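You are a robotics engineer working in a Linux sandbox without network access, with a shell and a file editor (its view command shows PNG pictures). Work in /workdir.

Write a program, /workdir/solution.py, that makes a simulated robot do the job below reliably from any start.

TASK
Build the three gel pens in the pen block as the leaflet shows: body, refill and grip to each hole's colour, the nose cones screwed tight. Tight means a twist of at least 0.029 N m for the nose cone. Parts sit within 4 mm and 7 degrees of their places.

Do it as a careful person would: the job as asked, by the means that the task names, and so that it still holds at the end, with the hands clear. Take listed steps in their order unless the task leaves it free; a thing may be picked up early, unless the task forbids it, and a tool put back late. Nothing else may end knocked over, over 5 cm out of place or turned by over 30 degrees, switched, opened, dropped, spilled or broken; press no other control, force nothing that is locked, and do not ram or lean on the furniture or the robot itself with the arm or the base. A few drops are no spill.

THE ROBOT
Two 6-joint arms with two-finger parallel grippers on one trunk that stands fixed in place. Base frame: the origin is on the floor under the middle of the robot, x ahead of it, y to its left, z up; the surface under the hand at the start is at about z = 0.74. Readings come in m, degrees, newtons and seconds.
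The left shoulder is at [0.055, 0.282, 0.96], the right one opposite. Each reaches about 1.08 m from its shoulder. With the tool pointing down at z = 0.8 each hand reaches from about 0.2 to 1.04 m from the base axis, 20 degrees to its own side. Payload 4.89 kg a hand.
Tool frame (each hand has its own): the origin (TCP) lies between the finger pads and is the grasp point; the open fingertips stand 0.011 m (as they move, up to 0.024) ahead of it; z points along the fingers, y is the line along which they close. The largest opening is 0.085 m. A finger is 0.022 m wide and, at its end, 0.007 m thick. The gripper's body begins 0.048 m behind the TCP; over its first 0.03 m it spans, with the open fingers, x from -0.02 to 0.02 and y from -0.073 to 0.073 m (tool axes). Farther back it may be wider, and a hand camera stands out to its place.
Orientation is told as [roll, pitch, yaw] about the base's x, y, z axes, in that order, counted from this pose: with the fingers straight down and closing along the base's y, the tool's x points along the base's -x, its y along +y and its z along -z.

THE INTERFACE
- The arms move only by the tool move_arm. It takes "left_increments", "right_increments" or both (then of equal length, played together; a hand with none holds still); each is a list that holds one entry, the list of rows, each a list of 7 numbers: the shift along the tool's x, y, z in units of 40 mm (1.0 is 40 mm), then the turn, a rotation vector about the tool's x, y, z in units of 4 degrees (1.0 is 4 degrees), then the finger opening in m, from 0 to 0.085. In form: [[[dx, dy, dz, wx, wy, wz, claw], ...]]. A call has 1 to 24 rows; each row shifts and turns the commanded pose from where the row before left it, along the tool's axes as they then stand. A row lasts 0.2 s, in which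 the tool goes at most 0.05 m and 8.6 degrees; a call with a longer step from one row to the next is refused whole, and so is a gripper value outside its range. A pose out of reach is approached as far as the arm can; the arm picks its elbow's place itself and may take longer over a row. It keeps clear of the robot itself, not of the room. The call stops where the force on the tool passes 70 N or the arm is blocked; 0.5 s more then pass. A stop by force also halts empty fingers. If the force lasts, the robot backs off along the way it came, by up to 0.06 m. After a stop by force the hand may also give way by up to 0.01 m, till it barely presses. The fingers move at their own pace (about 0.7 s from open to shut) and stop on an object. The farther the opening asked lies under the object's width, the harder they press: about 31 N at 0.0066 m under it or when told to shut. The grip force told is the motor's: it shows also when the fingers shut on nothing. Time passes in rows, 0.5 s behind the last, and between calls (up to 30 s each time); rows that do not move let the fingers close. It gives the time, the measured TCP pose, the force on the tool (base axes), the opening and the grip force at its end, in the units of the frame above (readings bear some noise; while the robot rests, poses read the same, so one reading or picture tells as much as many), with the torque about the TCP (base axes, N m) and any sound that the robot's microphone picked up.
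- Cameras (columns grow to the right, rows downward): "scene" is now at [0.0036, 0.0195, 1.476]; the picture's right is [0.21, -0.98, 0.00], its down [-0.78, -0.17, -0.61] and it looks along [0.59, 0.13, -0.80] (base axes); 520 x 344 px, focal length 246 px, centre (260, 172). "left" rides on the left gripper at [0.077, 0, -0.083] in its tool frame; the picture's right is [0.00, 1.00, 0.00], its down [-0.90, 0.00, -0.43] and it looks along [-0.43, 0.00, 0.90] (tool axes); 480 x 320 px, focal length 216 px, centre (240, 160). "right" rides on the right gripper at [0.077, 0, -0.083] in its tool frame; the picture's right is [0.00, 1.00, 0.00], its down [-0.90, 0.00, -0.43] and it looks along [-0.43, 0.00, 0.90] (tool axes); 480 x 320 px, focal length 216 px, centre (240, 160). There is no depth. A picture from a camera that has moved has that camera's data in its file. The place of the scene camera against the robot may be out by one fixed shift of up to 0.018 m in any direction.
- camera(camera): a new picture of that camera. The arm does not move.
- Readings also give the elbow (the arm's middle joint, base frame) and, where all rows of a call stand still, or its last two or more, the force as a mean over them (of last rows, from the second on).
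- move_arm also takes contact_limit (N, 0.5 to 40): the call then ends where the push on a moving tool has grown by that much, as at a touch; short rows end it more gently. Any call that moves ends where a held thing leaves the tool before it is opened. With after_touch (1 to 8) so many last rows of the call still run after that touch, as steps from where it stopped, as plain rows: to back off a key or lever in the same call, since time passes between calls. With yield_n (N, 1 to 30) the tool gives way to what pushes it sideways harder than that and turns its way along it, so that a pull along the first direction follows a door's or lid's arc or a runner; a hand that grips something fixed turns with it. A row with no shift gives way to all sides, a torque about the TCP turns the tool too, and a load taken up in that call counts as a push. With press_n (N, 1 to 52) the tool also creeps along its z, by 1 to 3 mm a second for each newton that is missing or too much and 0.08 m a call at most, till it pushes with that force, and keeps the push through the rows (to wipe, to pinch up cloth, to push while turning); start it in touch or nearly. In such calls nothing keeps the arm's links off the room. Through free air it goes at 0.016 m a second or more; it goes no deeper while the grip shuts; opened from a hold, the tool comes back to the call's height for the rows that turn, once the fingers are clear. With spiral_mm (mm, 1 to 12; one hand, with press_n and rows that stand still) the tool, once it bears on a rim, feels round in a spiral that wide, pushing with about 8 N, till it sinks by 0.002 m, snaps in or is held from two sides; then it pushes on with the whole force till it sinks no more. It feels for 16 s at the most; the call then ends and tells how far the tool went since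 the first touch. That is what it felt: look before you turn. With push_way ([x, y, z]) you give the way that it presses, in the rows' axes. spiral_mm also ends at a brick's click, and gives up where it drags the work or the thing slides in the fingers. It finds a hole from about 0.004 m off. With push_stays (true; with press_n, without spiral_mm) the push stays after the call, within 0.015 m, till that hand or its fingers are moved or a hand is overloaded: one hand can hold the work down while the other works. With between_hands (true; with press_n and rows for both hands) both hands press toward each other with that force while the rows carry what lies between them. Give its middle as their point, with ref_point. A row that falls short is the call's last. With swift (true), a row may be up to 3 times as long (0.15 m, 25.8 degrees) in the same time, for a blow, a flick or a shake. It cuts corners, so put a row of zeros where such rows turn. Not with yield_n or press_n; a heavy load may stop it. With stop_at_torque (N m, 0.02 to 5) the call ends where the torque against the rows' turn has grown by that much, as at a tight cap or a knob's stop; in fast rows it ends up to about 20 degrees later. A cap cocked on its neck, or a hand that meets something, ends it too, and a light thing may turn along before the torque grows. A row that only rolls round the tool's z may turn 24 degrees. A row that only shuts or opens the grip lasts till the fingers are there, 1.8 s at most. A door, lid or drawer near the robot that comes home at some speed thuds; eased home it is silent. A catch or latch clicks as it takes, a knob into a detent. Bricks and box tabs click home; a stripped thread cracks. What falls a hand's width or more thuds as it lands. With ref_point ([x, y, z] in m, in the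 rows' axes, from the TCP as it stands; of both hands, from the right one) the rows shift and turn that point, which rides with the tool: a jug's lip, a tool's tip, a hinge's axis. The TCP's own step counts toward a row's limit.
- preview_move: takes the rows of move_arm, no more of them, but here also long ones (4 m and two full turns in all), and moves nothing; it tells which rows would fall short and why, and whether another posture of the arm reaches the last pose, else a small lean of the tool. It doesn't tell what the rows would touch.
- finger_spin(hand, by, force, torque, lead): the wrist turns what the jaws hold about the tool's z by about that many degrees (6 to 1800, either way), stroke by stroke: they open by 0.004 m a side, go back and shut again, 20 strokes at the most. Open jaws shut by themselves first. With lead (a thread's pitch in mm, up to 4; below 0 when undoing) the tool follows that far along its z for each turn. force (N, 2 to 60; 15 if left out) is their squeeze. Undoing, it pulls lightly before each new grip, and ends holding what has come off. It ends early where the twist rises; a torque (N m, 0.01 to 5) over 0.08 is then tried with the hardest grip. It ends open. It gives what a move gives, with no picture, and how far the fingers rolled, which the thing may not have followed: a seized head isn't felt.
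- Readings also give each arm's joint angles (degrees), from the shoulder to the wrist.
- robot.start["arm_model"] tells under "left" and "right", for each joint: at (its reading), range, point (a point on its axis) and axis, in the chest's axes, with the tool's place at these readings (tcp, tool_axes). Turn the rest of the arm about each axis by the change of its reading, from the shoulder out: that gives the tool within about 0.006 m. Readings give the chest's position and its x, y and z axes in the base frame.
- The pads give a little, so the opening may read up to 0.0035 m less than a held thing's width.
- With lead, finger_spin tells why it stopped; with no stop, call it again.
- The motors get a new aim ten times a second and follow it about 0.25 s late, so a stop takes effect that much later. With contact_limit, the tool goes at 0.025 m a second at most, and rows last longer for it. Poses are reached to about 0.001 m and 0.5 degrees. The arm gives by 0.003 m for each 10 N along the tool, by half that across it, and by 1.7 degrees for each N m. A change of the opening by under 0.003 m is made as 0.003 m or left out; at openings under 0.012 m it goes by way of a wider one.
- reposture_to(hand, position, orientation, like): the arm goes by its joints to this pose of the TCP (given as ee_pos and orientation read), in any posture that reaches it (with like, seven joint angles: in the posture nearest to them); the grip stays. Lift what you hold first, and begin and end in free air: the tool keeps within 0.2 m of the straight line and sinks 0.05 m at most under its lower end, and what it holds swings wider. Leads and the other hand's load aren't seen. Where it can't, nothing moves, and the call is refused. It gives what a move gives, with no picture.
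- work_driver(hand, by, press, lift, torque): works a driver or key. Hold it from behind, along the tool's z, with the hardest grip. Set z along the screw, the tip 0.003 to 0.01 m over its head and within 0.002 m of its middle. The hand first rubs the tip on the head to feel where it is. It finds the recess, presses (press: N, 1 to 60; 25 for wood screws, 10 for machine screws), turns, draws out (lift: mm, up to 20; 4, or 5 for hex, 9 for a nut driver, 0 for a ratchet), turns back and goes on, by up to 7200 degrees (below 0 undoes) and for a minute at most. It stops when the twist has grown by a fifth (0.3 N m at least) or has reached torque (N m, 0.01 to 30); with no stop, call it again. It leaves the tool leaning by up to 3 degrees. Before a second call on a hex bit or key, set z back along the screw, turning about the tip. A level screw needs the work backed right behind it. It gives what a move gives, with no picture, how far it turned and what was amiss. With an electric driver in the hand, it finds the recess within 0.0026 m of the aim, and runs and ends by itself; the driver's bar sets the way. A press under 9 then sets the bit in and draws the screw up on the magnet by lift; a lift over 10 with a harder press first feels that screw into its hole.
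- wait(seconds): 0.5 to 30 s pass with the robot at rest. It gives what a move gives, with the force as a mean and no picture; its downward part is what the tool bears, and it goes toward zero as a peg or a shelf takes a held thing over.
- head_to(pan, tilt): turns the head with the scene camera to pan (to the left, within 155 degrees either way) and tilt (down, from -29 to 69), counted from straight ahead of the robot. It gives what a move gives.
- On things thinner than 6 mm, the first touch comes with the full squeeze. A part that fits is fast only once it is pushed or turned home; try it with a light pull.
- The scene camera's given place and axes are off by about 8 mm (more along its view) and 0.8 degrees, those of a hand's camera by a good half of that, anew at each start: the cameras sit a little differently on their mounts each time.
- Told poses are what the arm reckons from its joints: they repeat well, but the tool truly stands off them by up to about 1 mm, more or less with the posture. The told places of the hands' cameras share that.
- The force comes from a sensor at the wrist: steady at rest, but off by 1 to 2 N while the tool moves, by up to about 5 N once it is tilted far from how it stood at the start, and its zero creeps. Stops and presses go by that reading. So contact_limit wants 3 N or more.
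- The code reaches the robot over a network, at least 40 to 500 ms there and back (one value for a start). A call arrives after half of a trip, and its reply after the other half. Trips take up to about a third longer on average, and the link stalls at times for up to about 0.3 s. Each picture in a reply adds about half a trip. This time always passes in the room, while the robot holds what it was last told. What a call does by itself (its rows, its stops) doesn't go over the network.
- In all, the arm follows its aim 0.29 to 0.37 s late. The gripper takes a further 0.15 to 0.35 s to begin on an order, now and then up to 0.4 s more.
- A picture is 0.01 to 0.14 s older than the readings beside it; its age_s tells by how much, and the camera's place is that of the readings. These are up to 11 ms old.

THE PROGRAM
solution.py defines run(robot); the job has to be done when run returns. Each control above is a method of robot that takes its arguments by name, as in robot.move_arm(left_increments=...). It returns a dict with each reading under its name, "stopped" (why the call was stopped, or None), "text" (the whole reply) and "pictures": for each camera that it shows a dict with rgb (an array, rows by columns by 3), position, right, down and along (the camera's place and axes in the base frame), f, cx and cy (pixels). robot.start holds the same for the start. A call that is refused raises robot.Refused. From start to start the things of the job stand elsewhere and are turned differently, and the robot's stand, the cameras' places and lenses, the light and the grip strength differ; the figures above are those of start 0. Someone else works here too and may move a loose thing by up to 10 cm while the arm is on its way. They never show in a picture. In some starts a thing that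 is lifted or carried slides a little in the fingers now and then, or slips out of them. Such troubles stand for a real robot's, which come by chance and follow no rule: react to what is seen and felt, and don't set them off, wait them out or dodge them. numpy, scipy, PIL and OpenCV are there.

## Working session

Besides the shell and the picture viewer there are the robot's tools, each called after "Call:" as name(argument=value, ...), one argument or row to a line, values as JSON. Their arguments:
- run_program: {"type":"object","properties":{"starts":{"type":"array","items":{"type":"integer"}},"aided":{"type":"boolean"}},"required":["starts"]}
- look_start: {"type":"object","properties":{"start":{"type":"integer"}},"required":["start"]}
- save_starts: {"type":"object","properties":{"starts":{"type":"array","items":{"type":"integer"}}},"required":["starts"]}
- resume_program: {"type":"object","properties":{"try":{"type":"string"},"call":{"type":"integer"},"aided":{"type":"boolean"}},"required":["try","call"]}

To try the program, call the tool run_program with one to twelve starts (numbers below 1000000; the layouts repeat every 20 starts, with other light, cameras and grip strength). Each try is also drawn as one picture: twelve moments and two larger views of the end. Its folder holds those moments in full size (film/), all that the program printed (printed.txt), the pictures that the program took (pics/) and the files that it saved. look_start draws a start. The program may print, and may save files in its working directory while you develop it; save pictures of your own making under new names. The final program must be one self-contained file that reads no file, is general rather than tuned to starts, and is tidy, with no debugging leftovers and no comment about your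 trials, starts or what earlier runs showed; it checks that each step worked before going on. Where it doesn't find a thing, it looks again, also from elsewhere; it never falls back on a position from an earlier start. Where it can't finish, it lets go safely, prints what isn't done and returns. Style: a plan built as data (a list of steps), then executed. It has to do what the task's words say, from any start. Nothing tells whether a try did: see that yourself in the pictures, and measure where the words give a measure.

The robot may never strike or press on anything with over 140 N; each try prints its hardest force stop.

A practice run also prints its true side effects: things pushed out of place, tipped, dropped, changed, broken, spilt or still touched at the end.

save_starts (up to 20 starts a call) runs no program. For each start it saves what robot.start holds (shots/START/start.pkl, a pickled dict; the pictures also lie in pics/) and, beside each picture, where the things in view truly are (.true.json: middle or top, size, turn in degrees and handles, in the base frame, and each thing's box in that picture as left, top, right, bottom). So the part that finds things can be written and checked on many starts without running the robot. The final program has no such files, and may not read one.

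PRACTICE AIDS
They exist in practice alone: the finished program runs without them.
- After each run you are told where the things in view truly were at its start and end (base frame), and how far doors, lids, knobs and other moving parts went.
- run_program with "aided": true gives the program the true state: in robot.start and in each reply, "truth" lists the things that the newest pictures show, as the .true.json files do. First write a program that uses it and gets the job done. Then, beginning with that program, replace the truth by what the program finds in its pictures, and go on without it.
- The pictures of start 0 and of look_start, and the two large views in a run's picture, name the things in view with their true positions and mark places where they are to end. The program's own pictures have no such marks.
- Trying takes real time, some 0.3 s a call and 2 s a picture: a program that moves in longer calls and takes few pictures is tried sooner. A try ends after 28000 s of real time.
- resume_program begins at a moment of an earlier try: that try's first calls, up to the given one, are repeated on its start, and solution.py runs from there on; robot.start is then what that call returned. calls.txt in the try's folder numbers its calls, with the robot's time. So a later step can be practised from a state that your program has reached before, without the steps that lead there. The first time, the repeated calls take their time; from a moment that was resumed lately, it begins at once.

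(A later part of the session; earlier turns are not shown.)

View /workdir/view/m8.png

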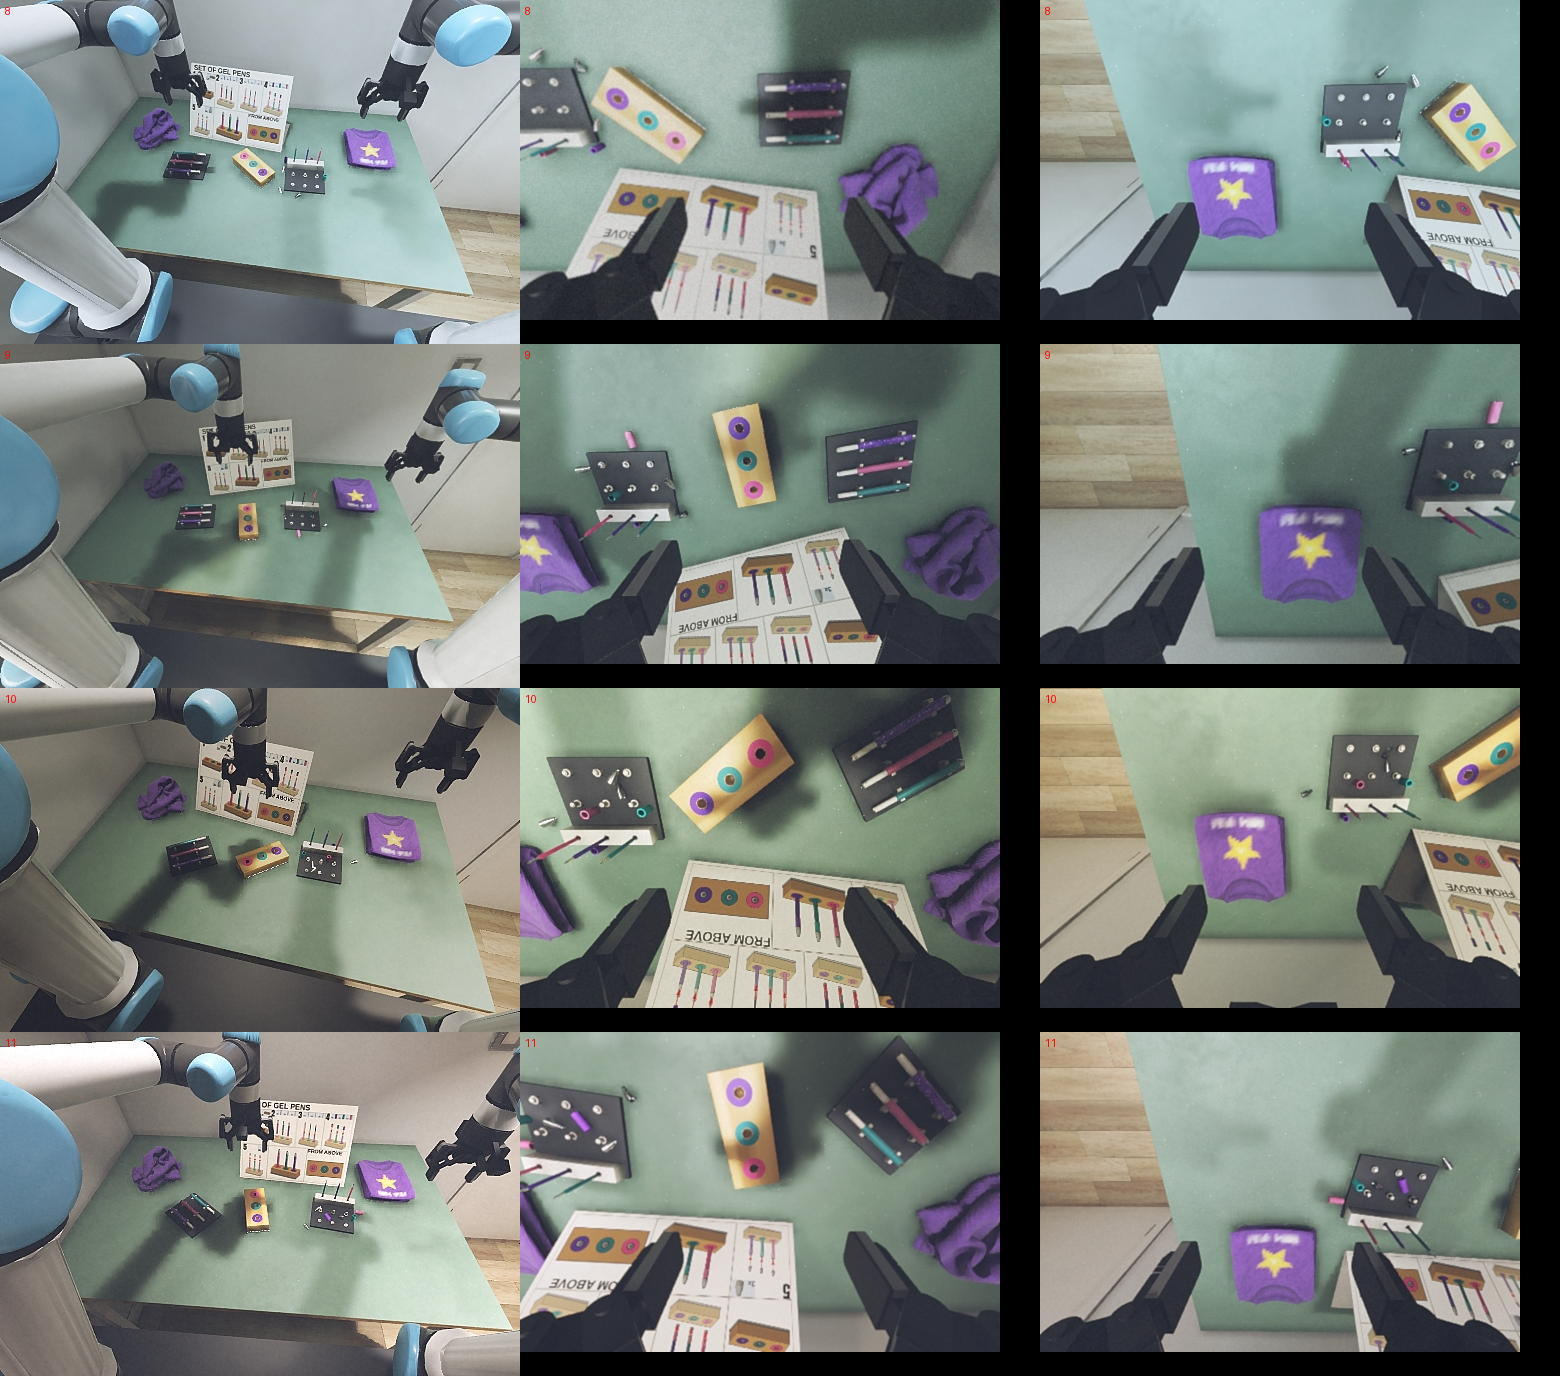

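View /workdir/view/m12.png

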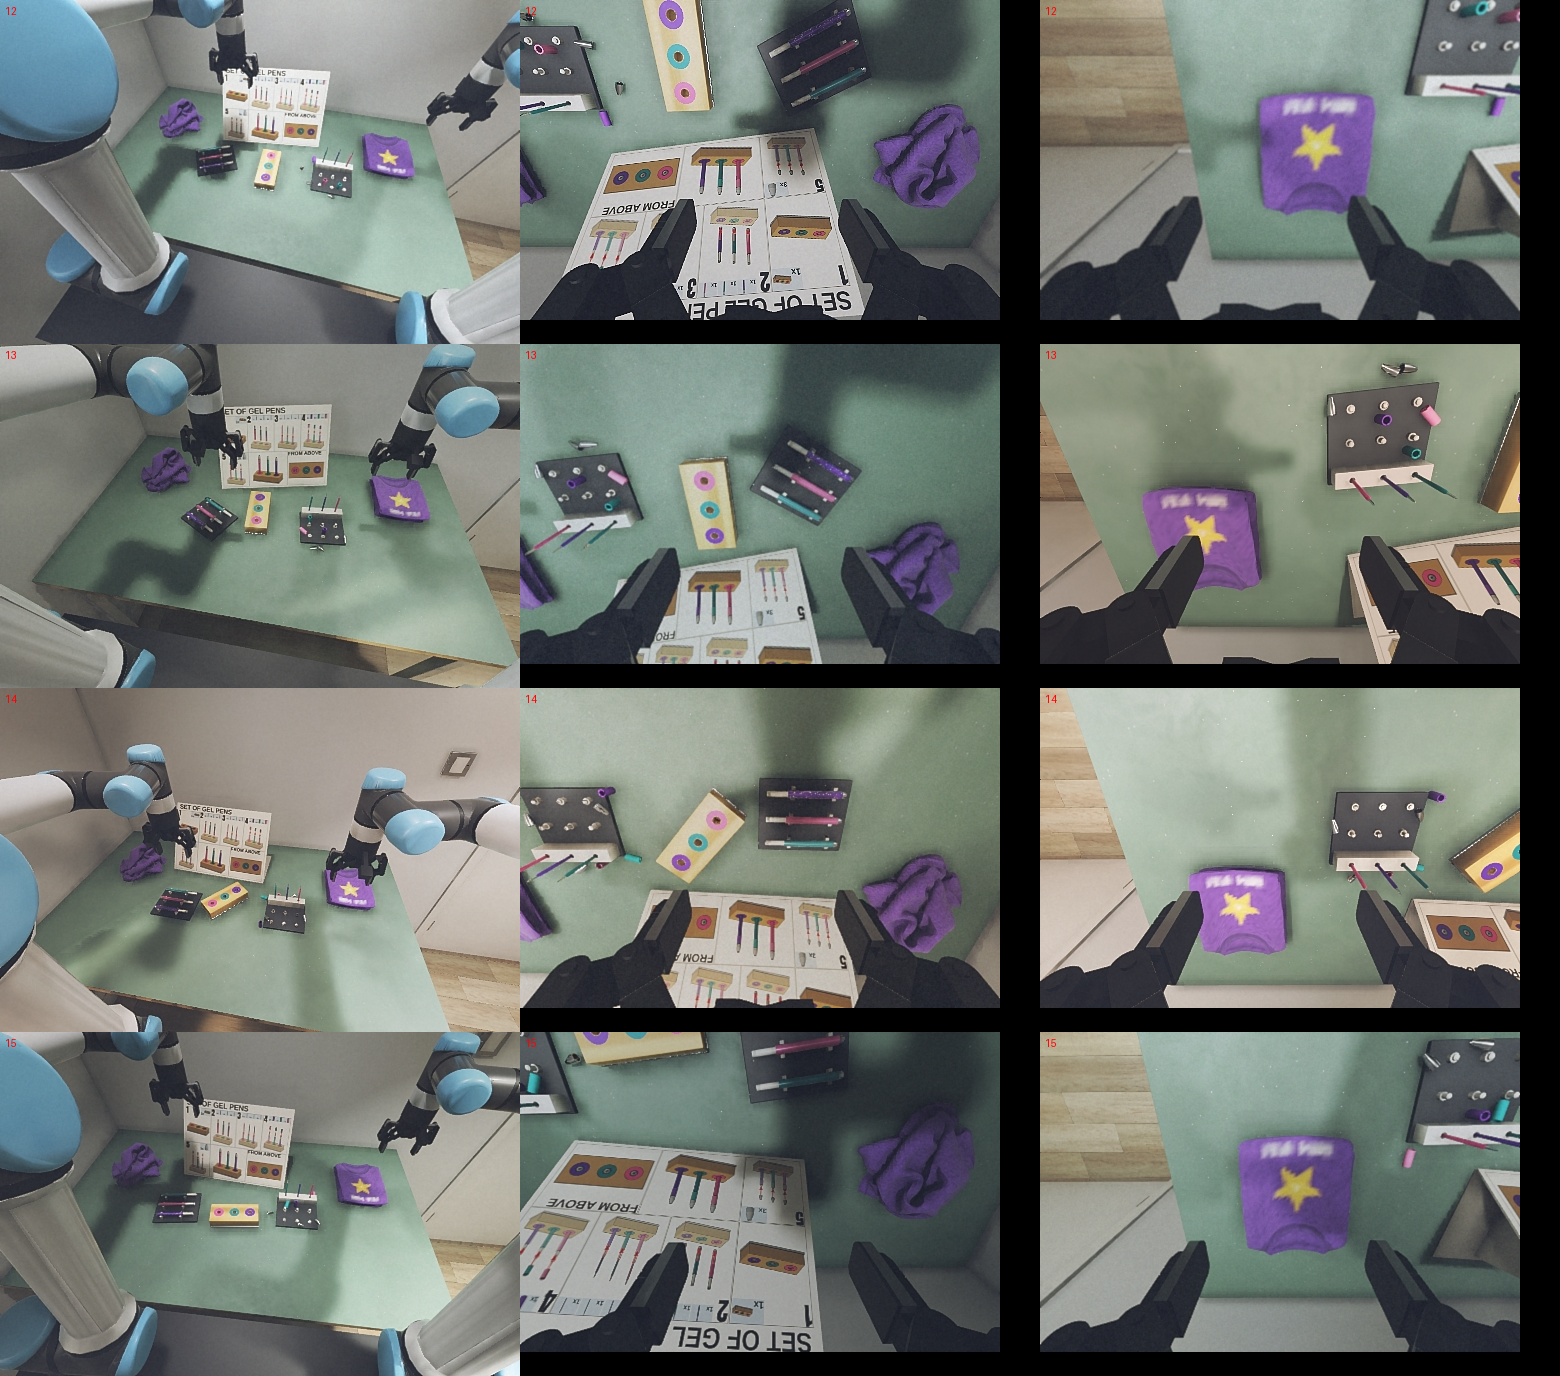

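View /workdir/view/m16.png

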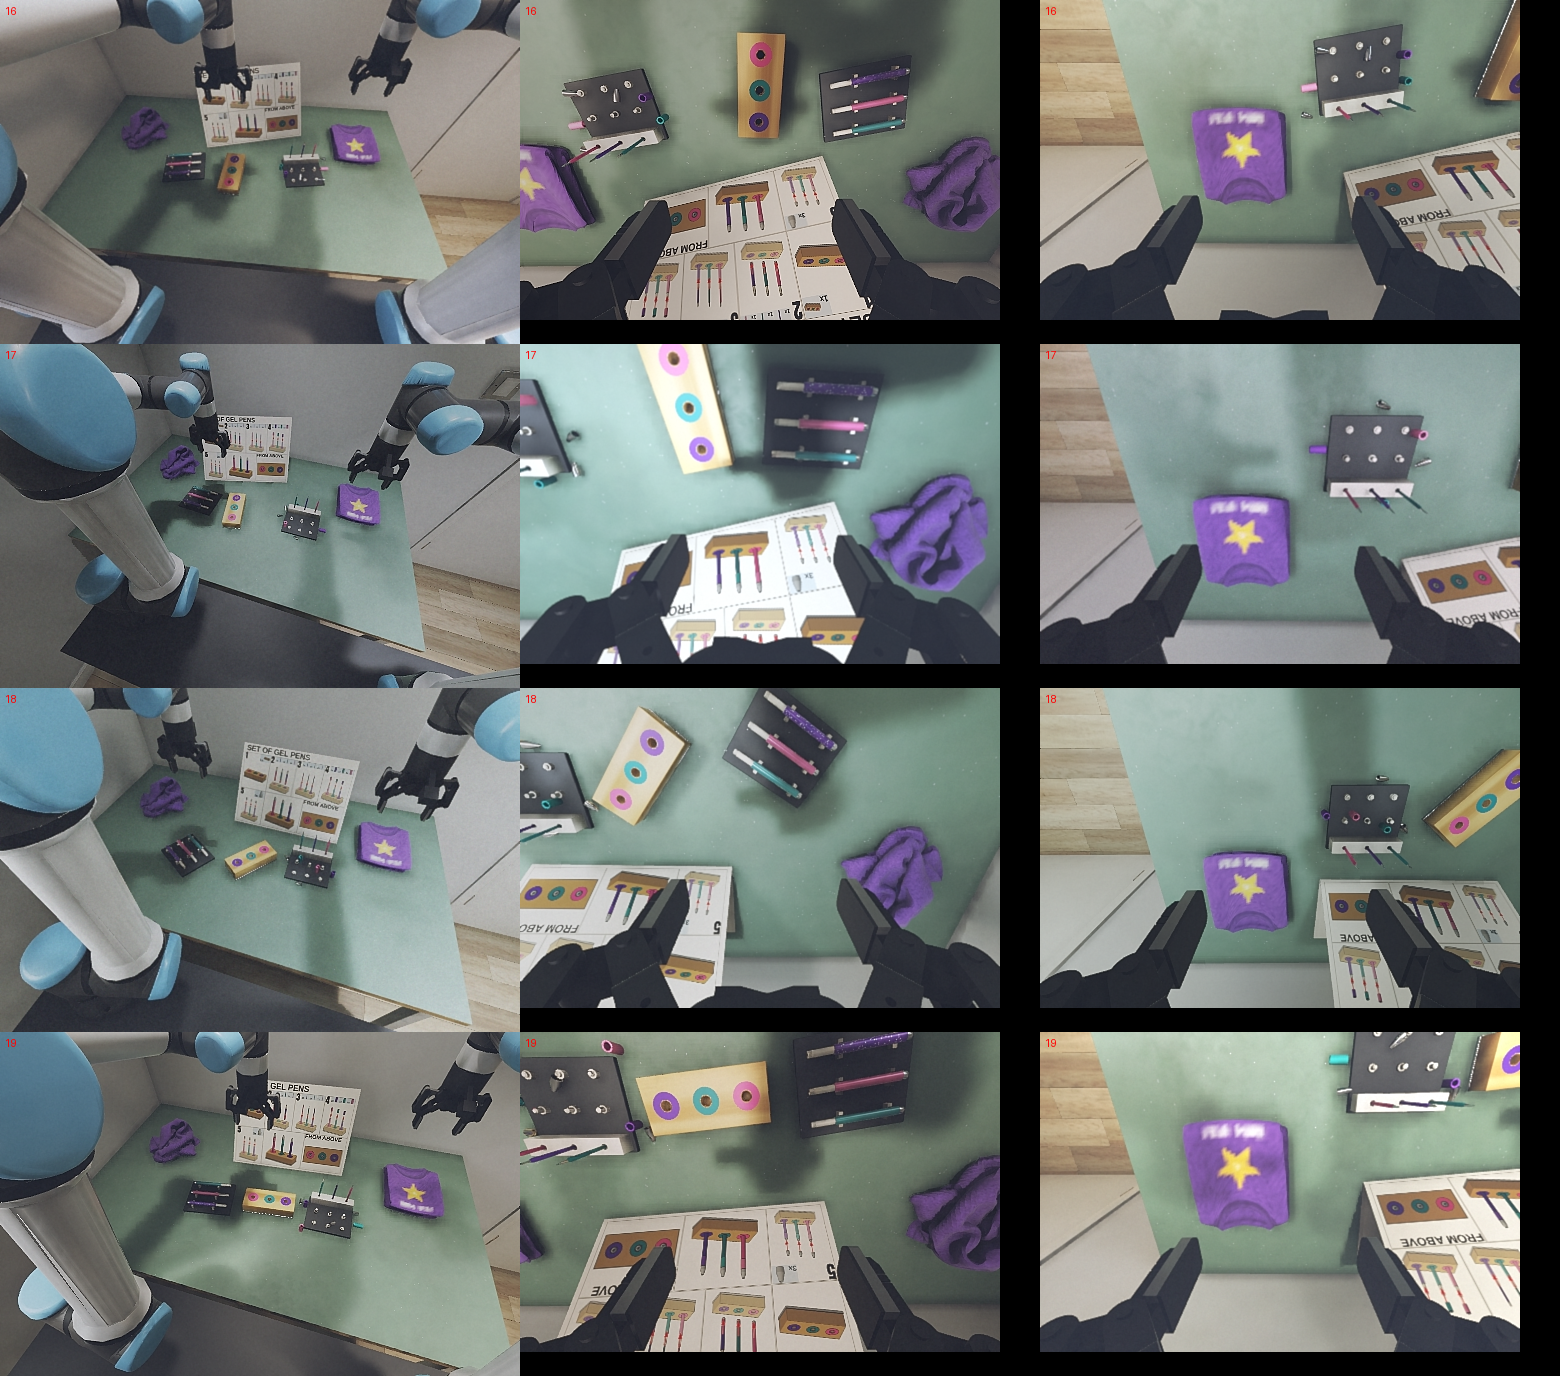

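```bash
mkdir -p /workdir/dev; cd /workdir; cat > dev/base.py <<'EOF'
import numpy as np, cv2, time, pickle
from scipy.spatial.transform import Rotation as Rot
R0=np.diag([-1.,1.,-1.])
def ori2R(o): return Rot.from_euler('xyz',o,degrees=True).as_matrix()@R0
def R2ori(R): return Rot.from_matrix(R@R0).as_euler('xyz',degrees=True)
def rot(axis,deg):
    a=np.array(axis,float); return Rot.from_rotvec(a/np.linalg.norm(a)*np.radians(deg)).as_matrix()
def down(yaw=0,pitch=0,roll=0): return ori2R([roll,pitch,yaw])
class Arm:
    def __init__(s,robot,name):
        s.r=robot; s.n=name; s.read(robot.start); s.open=robot.start[name+'_opening']; s.open=min(s.open,.085)
    def read(s,o):
        s.o=o; s.p=np.array(o[s.n+'_ee_pos']); s.R=ori2R(o[s.n+'_orientation']); s.f=np.array(o[s.n+'_ft_force']); s.w=o[s.n+'_opening']
    def rows(s,p0,R0_,p,R,step=.04,turn=8,claw=None):
        claw=s.open if claw is None else claw
        rv=Rot.from_matrix(R0_.T@R).as_rotvec()
        n=max(1,int(np.ceil(max(np.linalg.norm(p-p0)/step,np.degrees(np.linalg.norm(rv))/turn))))
        out=[];Rc=R0_
        for i in range(n):
            d=Rc.T@(p-p0)/n
            out.append([*map(float,d/.04),*map(float,np.degrees(rv)/n/4),float(claw)])
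            Rc=Rc@Rot.from_rotvec(rv/n).as_matrix()
        return out
    def play(s,rows,**k):
        for i in range(0,len(rows),24):
            o=s.r.move_arm(**{s.n+'_increments':[rows[i:i+24]]},**k); s.read(o); s.open=rows[min(i+23,len(rows)-1)][6]
            if o['stopped']: print('stopped',o['stopped']); break
        return o
    def go(s,p,R=None,step=.04,turn=8,claw=None,**k):
        R=s.R if R is None else R; p=np.array(p,float)
        o=s.play(s.rows(s.p,s.R,p,R,step,turn,claw),**k)
        print(s.n,'go',np.round(p,4),'err mm',np.round((s.p-p)*1000,1),'deg',np.round(np.degrees(Rot.from_matrix(s.R@R.T).as_rotvec()),2),'f',s.f,'w',s.w,'t',o['t'],list(o['pictures']))
        return o
    def grip(s,w,n=1):
        o=s.play([[0,0,0,0,0,0,w]]*n); print(s.n,'grip',w,'->',s.w,o[s.n+'_grasp_force'],s.f,s.p); return o
    def cam(s):
        o=s.r.camera(camera=s.n); return o['pictures'][s.n]
def campose(target,dist,R):
    c=np.array([.077,0,-.083]); al=np.array([-.43,0,.903])
    return np.array(target)-R@(c+al*dist)
EOF
cat > dev/e1.py <<'EOF'
def run(robot):
    print([m for m in dir(robot) if not m.startswith('_')])
    print(robot.start.get('truth'))
    L=Arm(robot,'left'); Rr=Arm(robot,'right')
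    o=L.go([.40,.27,1.05]); print(o['text']); print(o.keys())
    R=down(-11,-40)
    for t in ([.745,.33,.93],[.725,.15,.93],[.70,.33,.82],[.68,.15,.82]):
        L.go(campose(t,.2,R),R); L.cam()
    L.go([.45,.3,1.0],down())
    R=down(0,25)
    L.go(campose([.536,.38,.766],.15,R),R); L.cam()
    L.go(campose([.489,.162,.78],.15,R),R); L.cam()
    L.go([.45,.3,1.0],down())
    Rr.go([.45,-.15,1.0],down())
    R=down(0,10)
    Rr.go(campose([.54,-.108,.75],.17,R),R); o=robot.camera(camera='right'); print(o['text']); print(o.get('truth'))
    R=down(0,-30)
    Rr.go(campose([.56,-.108,.77],.2,R),R); Rr.cam()
    Rr.go(campose([.54,-.06,.76],.145,R),R); Rr.cam()
    Rr.grip(0.013); Rr.cam()
    Rr.grip(0.0); Rr.cam()
EOF
cat dev/base.py dev/e1.py > solution.py
```

```text
(no output)
```

Call:
run_program(
  starts=[0],
  aided=true,
)

```text
start 0: the program ran to its end; ended at 28 s after 26 calls; force stops 0; side effects: none; picture: runs/002_start0/film.png
truly, at the start (base frame, m): pen block middle [0.489, 0.162, 0.761], turned -112.0 degrees; gel pen body middle [0.537, 0.38, 0.766], turned -162.0 degrees; gel refill middle [0.608, -0.149, 0.808], turned 94.0 degrees; pen grip middle [0.603, -0.022, 0.754], turned 124.0 degrees; gel pen body middle [0.58, 0.393, 0.766], turned -162.0 degrees; gel refill middle [0.601, -0.059, 0.808], turned 94.0 degrees; pen grip middle [0.574, -0.059, 0.764], turned 90.0 degrees; gel pen body middle [0.494, 0.366, 0.766], turned -162.0 degrees; gel refill middle [0.605, -0.104, 0.808], turned 94.0 degrees; pen grip middle [0.559, -0.199, 0.746], turned -11.0 degrees; nose cone middle [0.526, -0.037, 0.755], turned 128.0 degrees; nose cone middle [0.53, -0.111, 0.755], turned -178.0 degrees; nose cone middle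 [0.573, -0.124, 0.755], turned -53.0 degrees; pen rest middle [0.536, 0.38, 0.752], turned -72.0 degrees; gel pen leaflet middle [0.78, 0.237, 0.873], turned -101.0 degrees; pen parts board middle [0.555, -0.108, 0.76], turned -86.0 degrees
truly, at the end (base frame, m): pen block middle [0.489, 0.162, 0.761], turned -112.0 degrees; gel pen body middle [0.537, 0.38, 0.766], turned -162.0 degrees; gel refill middle [0.608, -0.149, 0.808], turned 94.0 degrees; pen grip middle [0.603, -0.022, 0.754], turned 124.0 degrees; gel pen body middle [0.58, 0.393, 0.766], turned -162.0 degrees; gel refill middle [0.601, -0.059, 0.808], turned 94.0 degrees; pen grip middle [0.574, -0.059, 0.764], turned 90.0 degrees; gel pen body middle [0.494, 0.366, 0.766], turned -162.0 degrees; gel refill middle [0.605, -0.104, 0.808], turned 94.0 degrees; pen grip middle [0.559, -0.199, 0.746], turned -11.0 degrees; nose cone middle [0.526, -0.037, 0.755], turned 128.0 degrees; nose cone middle [0.53, -0.111, 0.755], turned -178.0 degrees; nose cone middle [0.573, -0.124, 0.755], turned -53.0 degrees; pen parts board middle [0.555, -0.108, 0.76], turned -86.0 degrees; pen rest middle [0.536, 0.38, 0.752], turned -72.0 degrees; folded purple t-shirt middle [0.73, -0.33, 0.771], turned -89.0 degrees
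re': [0.537, 0.38, 0.766], 'size': [0.012, 0.011, 0.132], 'yaw': -162.0, 'tilt': 90, 'foot_top_z': [0.76, 0.772]}, {'name': 'gel refill', 'centre': [0.608, -0.149, 0.808], 'size': [0.006, 0.006, 0.111], 'yaw': 94.0, 'tilt': 0, 'foot_top_z': [0.753, 0.864]}, {'name': 'pen grip', 'centre': [0.603, -0.022, 0.754], 'size': [0.013, 0.013, 0.028], 'yaw': 124.0, 'tilt': 0, 'foot_top_z': [0.74, 0.768]}, {'name': 'gel pen body', 'centre': [0.58, 0.393, 0.766], 'size': [0.012, 0.011, 0.132], 'yaw': -162.0, 'tilt': 90, 'foot_top_z': [0.76, 0.772]}, {'name': 'gel refill', 'centre': [0.601, -0.059, 0.808], 'size': [0.006, 0.006, 0.111], 'yaw': 94.0, 'tilt': 0, 'foot_top_z': [0.753, 0.864]}, {'name': 'pen grip', 'centre': [0.574, -0.059, 0.764], 'size': [0.013, 0.013, 0.028], 'yaw': 90.0, 'tilt': 0, 'foot_top_z': [0.75, 0.778]}, {'name': 'gel pen body', 'centre': [0.494, 0.366, 0.766], 'size': [0.012, 0.011, 0.132], 'yaw': -162.0, 'tilt': 90, 'foot_top_z': [0.76, 0.772]}, {'name': 'gel refill', 'centre': [0.605, -0.104, 0.808], 'size': [0.006, 0.006, 0.111], 'yaw': 94.0, 'tilt': 0, 'foot_top_z': [0.753, 0.864]}, {'name': 'pen grip', 'centre': [0.559, -0.199, 0.746], 'size': [0.013, 0.013, 0.028], 'yaw': -11.0, 'tilt': 90, 'foot_top_z': [0.737, 0.755]}, {'name': 'nose cone', 'centre': [0.526, -0.037, 0.755], 'size': [0.013, 0.012, 0.022], 'yaw': 128.0, 'tilt': 103, 'foot_top_z': [0.747, 0.764]}, {'name': 'nose cone', 'centre': [0.53, -0.111, 0.755], 'size': [0.013, 0.012, 0.022], 'yaw': -178.0, 'tilt': 103, 'foot_top_z': [0.744, 0.766]}, {'name': 'nose cone', 'centre': [0.573, -0.124, 0.755], 'size': [0.013, 0.012, 0.022], 'yaw': -53.0, 'tilt': 103, 'foot_top_z': [0.747, 0.764]}, {'name': 'pen parts board', 'centre': [0.555, -0.108, 0.76], 'size': [0.15, 0.135, 0.04], 'yaw': -86.0, 'tilt':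 0, 'foot_top_z': [0.74, 0.78]}, {'name': 'pen rest', 'centre': [0.536, 0.38, 0.752], 'size': [0.16, 0.135, 0.024], 'yaw': -72.0, 'tilt': 0, 'foot_top_z': [0.74, 0.764]}, {'name': 'folded purple t-shirt', 'centre': [0.73, -0.33, 0.771], 'size': [0.189, 0.229, 0.021], 'yaw': -89.0, 'tilt': 0, 'foot_top_z': [0.761, 0.782]}]
right go [ 0.5034 -0.108   0.85  ] err mm [ 0.4 -0.4 -0.5] deg [ 0.09 -0.1  -0.05] f [1.  1.3 1.3] w 0.0851 t 23.6 []
right go [ 0.5287 -0.06    0.8088] err mm [-0.3  0.9  0.1] deg [-0.  -0.1 -0.1] f [0.4 0.9 1.3] w 0.0851 t 24.9 []
right grip 0.013 -> 0.0129 0.0 [0.5 0.5 1.1] [ 0.5283 -0.0592  0.8088]
right grip 0.0 -> 0.0 25.4 [0.4 0.6 1.4] [ 0.5283 -0.0592  0.8088]
```

```bash
cd /workdir; ls -R runs/002_start0; cut -c1-400 runs/002_start0/printed.txt; cat runs/002_start0/calls.txt | cut -c1-200
```

```text
runs/002_start0:
calls.txt
film
film.png
pics
printed.txt
solution.py

runs/002_start0/film:
00_0s.png
01_0s.png
02_6s.png
03_6s.png
04_12s.png
05_12s.png
06_18s.png
07_18s.png
08_24s.png
09_24s.png
10_28s.png
11_28s.png

runs/002_start0/pics:
000_left.json
000_left.png
000_right.json
000_right.png
000_scene.json
000_scene.png
003_left.json
003_left.png
006_left.json
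006_left.png
008_left.json
008_left.png
010_left.json
010_left.png
014_left.json
014_left.png
016_left.json
016_left.png
021_right.json
021_right.png
024_right.json
024_right.png
026_right.json
026_right.png
028_right.json
028_right.png
030_right.json
030_right.png
['Refused', 'start']
[{'name': 'pen block', 'centre': [0.489, 0.162, 0.761], 'size': [0.172, 0.077, 0.042], 'yaw': -112.0, 'tilt': 0, 'foot_top_z': [0.74, 0.782]}, {'name': 'gel pen body', 'centre': [0.537, 0.38, 0.766], 'size': [0.012, 0.011, 0.132], 'yaw': -162.0, 'tilt': 90, 'foot_top_z': [0.76, 0.772]}, {'name': 'gel refill', 'centre': [0.608, -0.149, 0.808], 'size': [0.006, 0.006, 0.111], 'yaw': 94.0, 'tilt': 0, 
left go [0.4  0.27 1.05] err mm [-0.2  0.2 -0.5] deg [-0.1 -0.1 -0. ] f [0.  0.1 0.5] w 0.0851 t 1.6 []
t: 1.6
left_ee_pos: [0.3998, 0.2702, 1.0495]
left_orientation: [-0.1, -0.1, 0.0]
left_ft_force: [0.0, 0.1, 0.5]
left_moment: [-0.01, 0.01, 0.03]
left_opening: 0.0851
left_grasp_force: 0.0
left_joint angles: [2.6, -19.2, 0.0, 119.5, 100.4, 89.9, 2.6]
left_elbow: [-0.08, 0.419, 1.3611]
right_ee_pos: [0.5248, -0.2761, 1.0631]
right_orientation: [0.2, 0.1, 0.0]
right_ft_force: [0.0, 0.2, -0.1]
right_moment: [-0.02, 0.01, -0.01]
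right_opening: 0.0851
right_grasp_force: 0.0
right_joint angles: [1.1, -2.1, 0.0, 103.8, 101.6, 89.8, 1.1]
right_elbow: [0.044, -0.4129, 1.3851]
left joints allow a turn about the tool's z of: [170.0, -170.0]
chest position: [0.0, 0.0, 0.9601]
chest axes: [[1.0, 0.0001, 0.0001], [-0.0001, 1.0, 0.0], [-0.0001, 0.0, 1.0]]
head pan, tilt: [12.3, 52.7]
dict_keys(['stopped', 'text', 't', 'left_ee_pos', 'left_orientation', 'left_ft_force', 'left_moment', 'left_opening', 'left_grasp_force', 'left_joint angles', 'left_elbow', 'right_ee_pos', 'right_orientation', 'right_ft_force', 'right_moment', 'right_opening', 'right_grasp_force', 'right_joint angles', 'right_elbow', "left joints allow a turn about the tool's z of", 'chest position', 'chest axes',
left go [0.6766 0.3433 0.999 ] err mm [ 0.5  0.4 -0.2] deg [0.21 0.27 0.03] f [ 1.5 -1.   1.2] w 0.0851 t 4.0 []
left go [0.6566 0.1633 0.999 ] err mm [ 0.1 -0.4  0.7] deg [-0.15  0.03  0.27] f [ 2.2 -1.1  1.3] w 0.0851 t 5.8 []
left go [0.6316 0.3433 0.889 ] err mm [ 1.3 -0.4  0.6] deg [ 0.08 -0.02 -0.54] f [ 1.9 -1.4  1.4] w 0.0851 t 7.9 []
left go [0.6116 0.1633 0.889 ] err mm [ 0.3 -0.1 -0.8] deg [-0.08  0.01  0.24] f [ 1.9 -0.8  1. ] w 0.0851 t 9.7 []
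left go [0.45 0.3  1.  ] err mm [-0.5 -0.1  0.1] deg [-0.  -0.6 -0.1] f [ 0.4 -0.2 -0.3] w 0.0851 t 11.8 []
left go [0.5695 0.38   0.8083] err mm [-1.5  0.3 -1.7] deg [ 0.   0.6 -0.1] f [-0.6 -0.5 -0.9] w 0.0851 t 13.9 []
left go [0.5225 0.162  0.8223] err mm [0.6 0.3 0. ] deg [ 0.09 -0.1   0.36] f [-0.6  0.  -1. ] w 0.0851 t 16.0 []
left go [0.45 0.3  1.  ] err mm [-0.4  0.1 -0.6] deg [-0.2  0.1  0.1] f [ 0.3 -0.4 -0.7] w 0.0851 t 18.0 []
right go [ 0.45 -0.15  1.  ] err mm [-0.4  0.2  0. ] deg [0.  0.1 0. ] f [ 0.1  0.4 -0.2] w 0.0851 t 19.6 []
right go [ 0.5561 -0.108   0.8188] err mm [ 0.1 -0.2  0.6] deg [-0.1  -0.    0.12] f [-0.3 -0.1 -0.3] w 0.0851 t 21.6 []
taken
[{'name': 'pen block', 'centre': [0.489, 0.162, 0.761], 'size': [0.172, 0.077, 0.042], 'yaw': -112.0, 'tilt': 0, 'foot_top_z': [0.74, 0.782]}, {'name': 'gel pen body', 'centre': [0.537, 0.38, 0.766], 'size': [0.012, 0.011, 0.132], 'yaw': -162.0, 'tilt': 90, 'foot_top_z': [0.76, 0.772]}, {'name': 'gel refill', 'centre': [0.608, -0.149, 0.808], 'size': [0.006, 0.006, 0.111], 'yaw': 94.0, 'tilt': 0, 
right go [ 0.5034 -0.108   0.85  ] err mm [ 0.4 -0.4 -0.5] deg [ 0.09 -0.1  -0.05] f [1.  1.3 1.3] w 0.0851 t 23.6 []
right go [ 0.5287 -0.06    0.8088] err mm [-0.3  0.9  0.1] deg [-0.  -0.1 -0.1] f [0.4 0.9 1.3] w 0.0851 t 24.9 []
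right grip 0.013 -> 0.0129 0.0 [0.5 0.5 1.1] [ 0.5283 -0.0592  0.8088]
right grip 0.0 -> 0.0 25.4 [0.4 0.6 1.4] [ 0.5283 -0.0592  0.8088]
1 1.6 s move_arm
2 4.0 s move_arm
3 4.0 s camera
4 5.8 s move_arm
5 5.9 s camera
6 7.9 s move_arm
7 7.9 s camera
8 9.7 s move_arm
9 9.8 s camera
10 11.8 s move_arm
11 13.9 s move_arm
12 14.0 s camera
13 16.0 s move_arm
14 16.0 s camera
15 18.0 s move_arm
16 19.6 s move_arm
17 21.6 s move_arm
18 21.6 s camera
19 23.6 s move_arm
20 23.7 s camera
21 24.9 s move_arm
22 24.9 s camera
23 26.7 s move_arm
24 26.8 s camera
25 28.2 s move_arm
26 28.2 s camera
```

View /workdir/runs/002_start0/film.png

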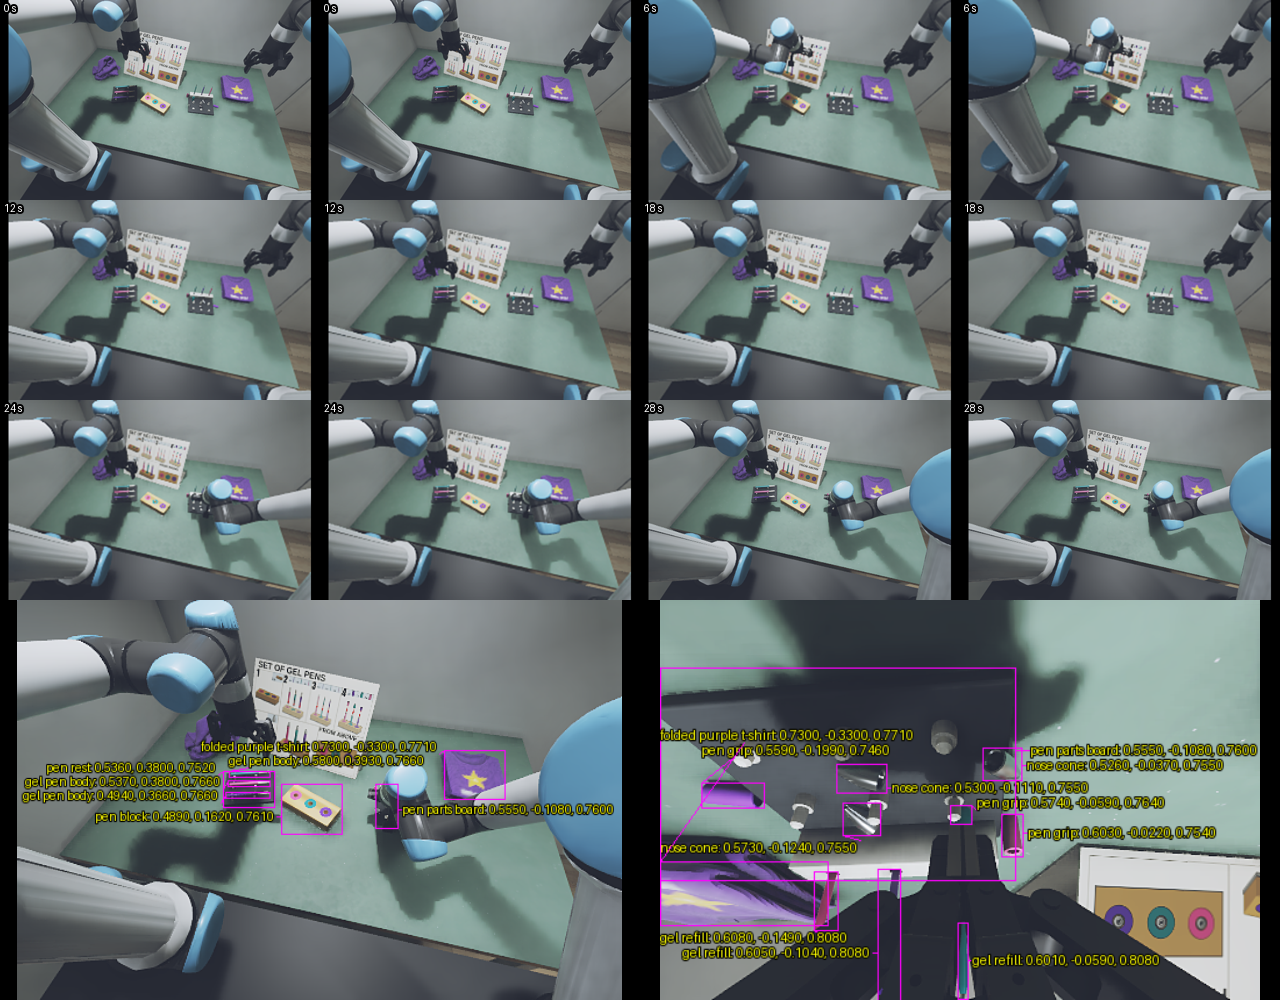

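```bash
cd /workdir; cat > dev/mont.py <<'EOF'
import sys
from PIL import Image, ImageDraw
# mont.py out cols scale [rot] files...
out,cols,sc=sys.argv[1],int(sys.argv[2]),float(sys.argv[3]); fs=sys.argv[4:]
rot=False
if fs[0]=='rot': rot=True; fs=fs[1:]
ims=[Image.open(f).convert('RGB') for f in fs]
if rot: ims=[i.rotate(180) for i in ims]
ims=[i.resize((int(i.width*sc),int(i.height*sc)),Image.LANCZOS) for i in ims]
w=max(i.width for i in ims);h=max(i.height for i in ims)
W=Image.new('RGB',(w*cols,h*((len(ims)+cols-1)//cols)))
for k,(i,f) in enumerate(zip(ims,fs)):
    ImageDraw.Draw(i).text((4,4),f.split('/')[-1],fill=(255,255,0)); W.paste(i,(w*(k%cols),h*(k//cols)))
W.save(out)
EOF
P=runs/002_start0/pics; python3 dev/mont.py view/a.png 2 1.8 rot $P/003_left.png $P/006_left.png $P/008_left.png $P/010_left.png;  python3 dev/mont.py view/b.png 2 1.8 $P/014_left.png $P/016_left.png $P/021_right.png $P/024_right.png $P/028_right.png $P/030_right.png
```

```text
(no output)
```

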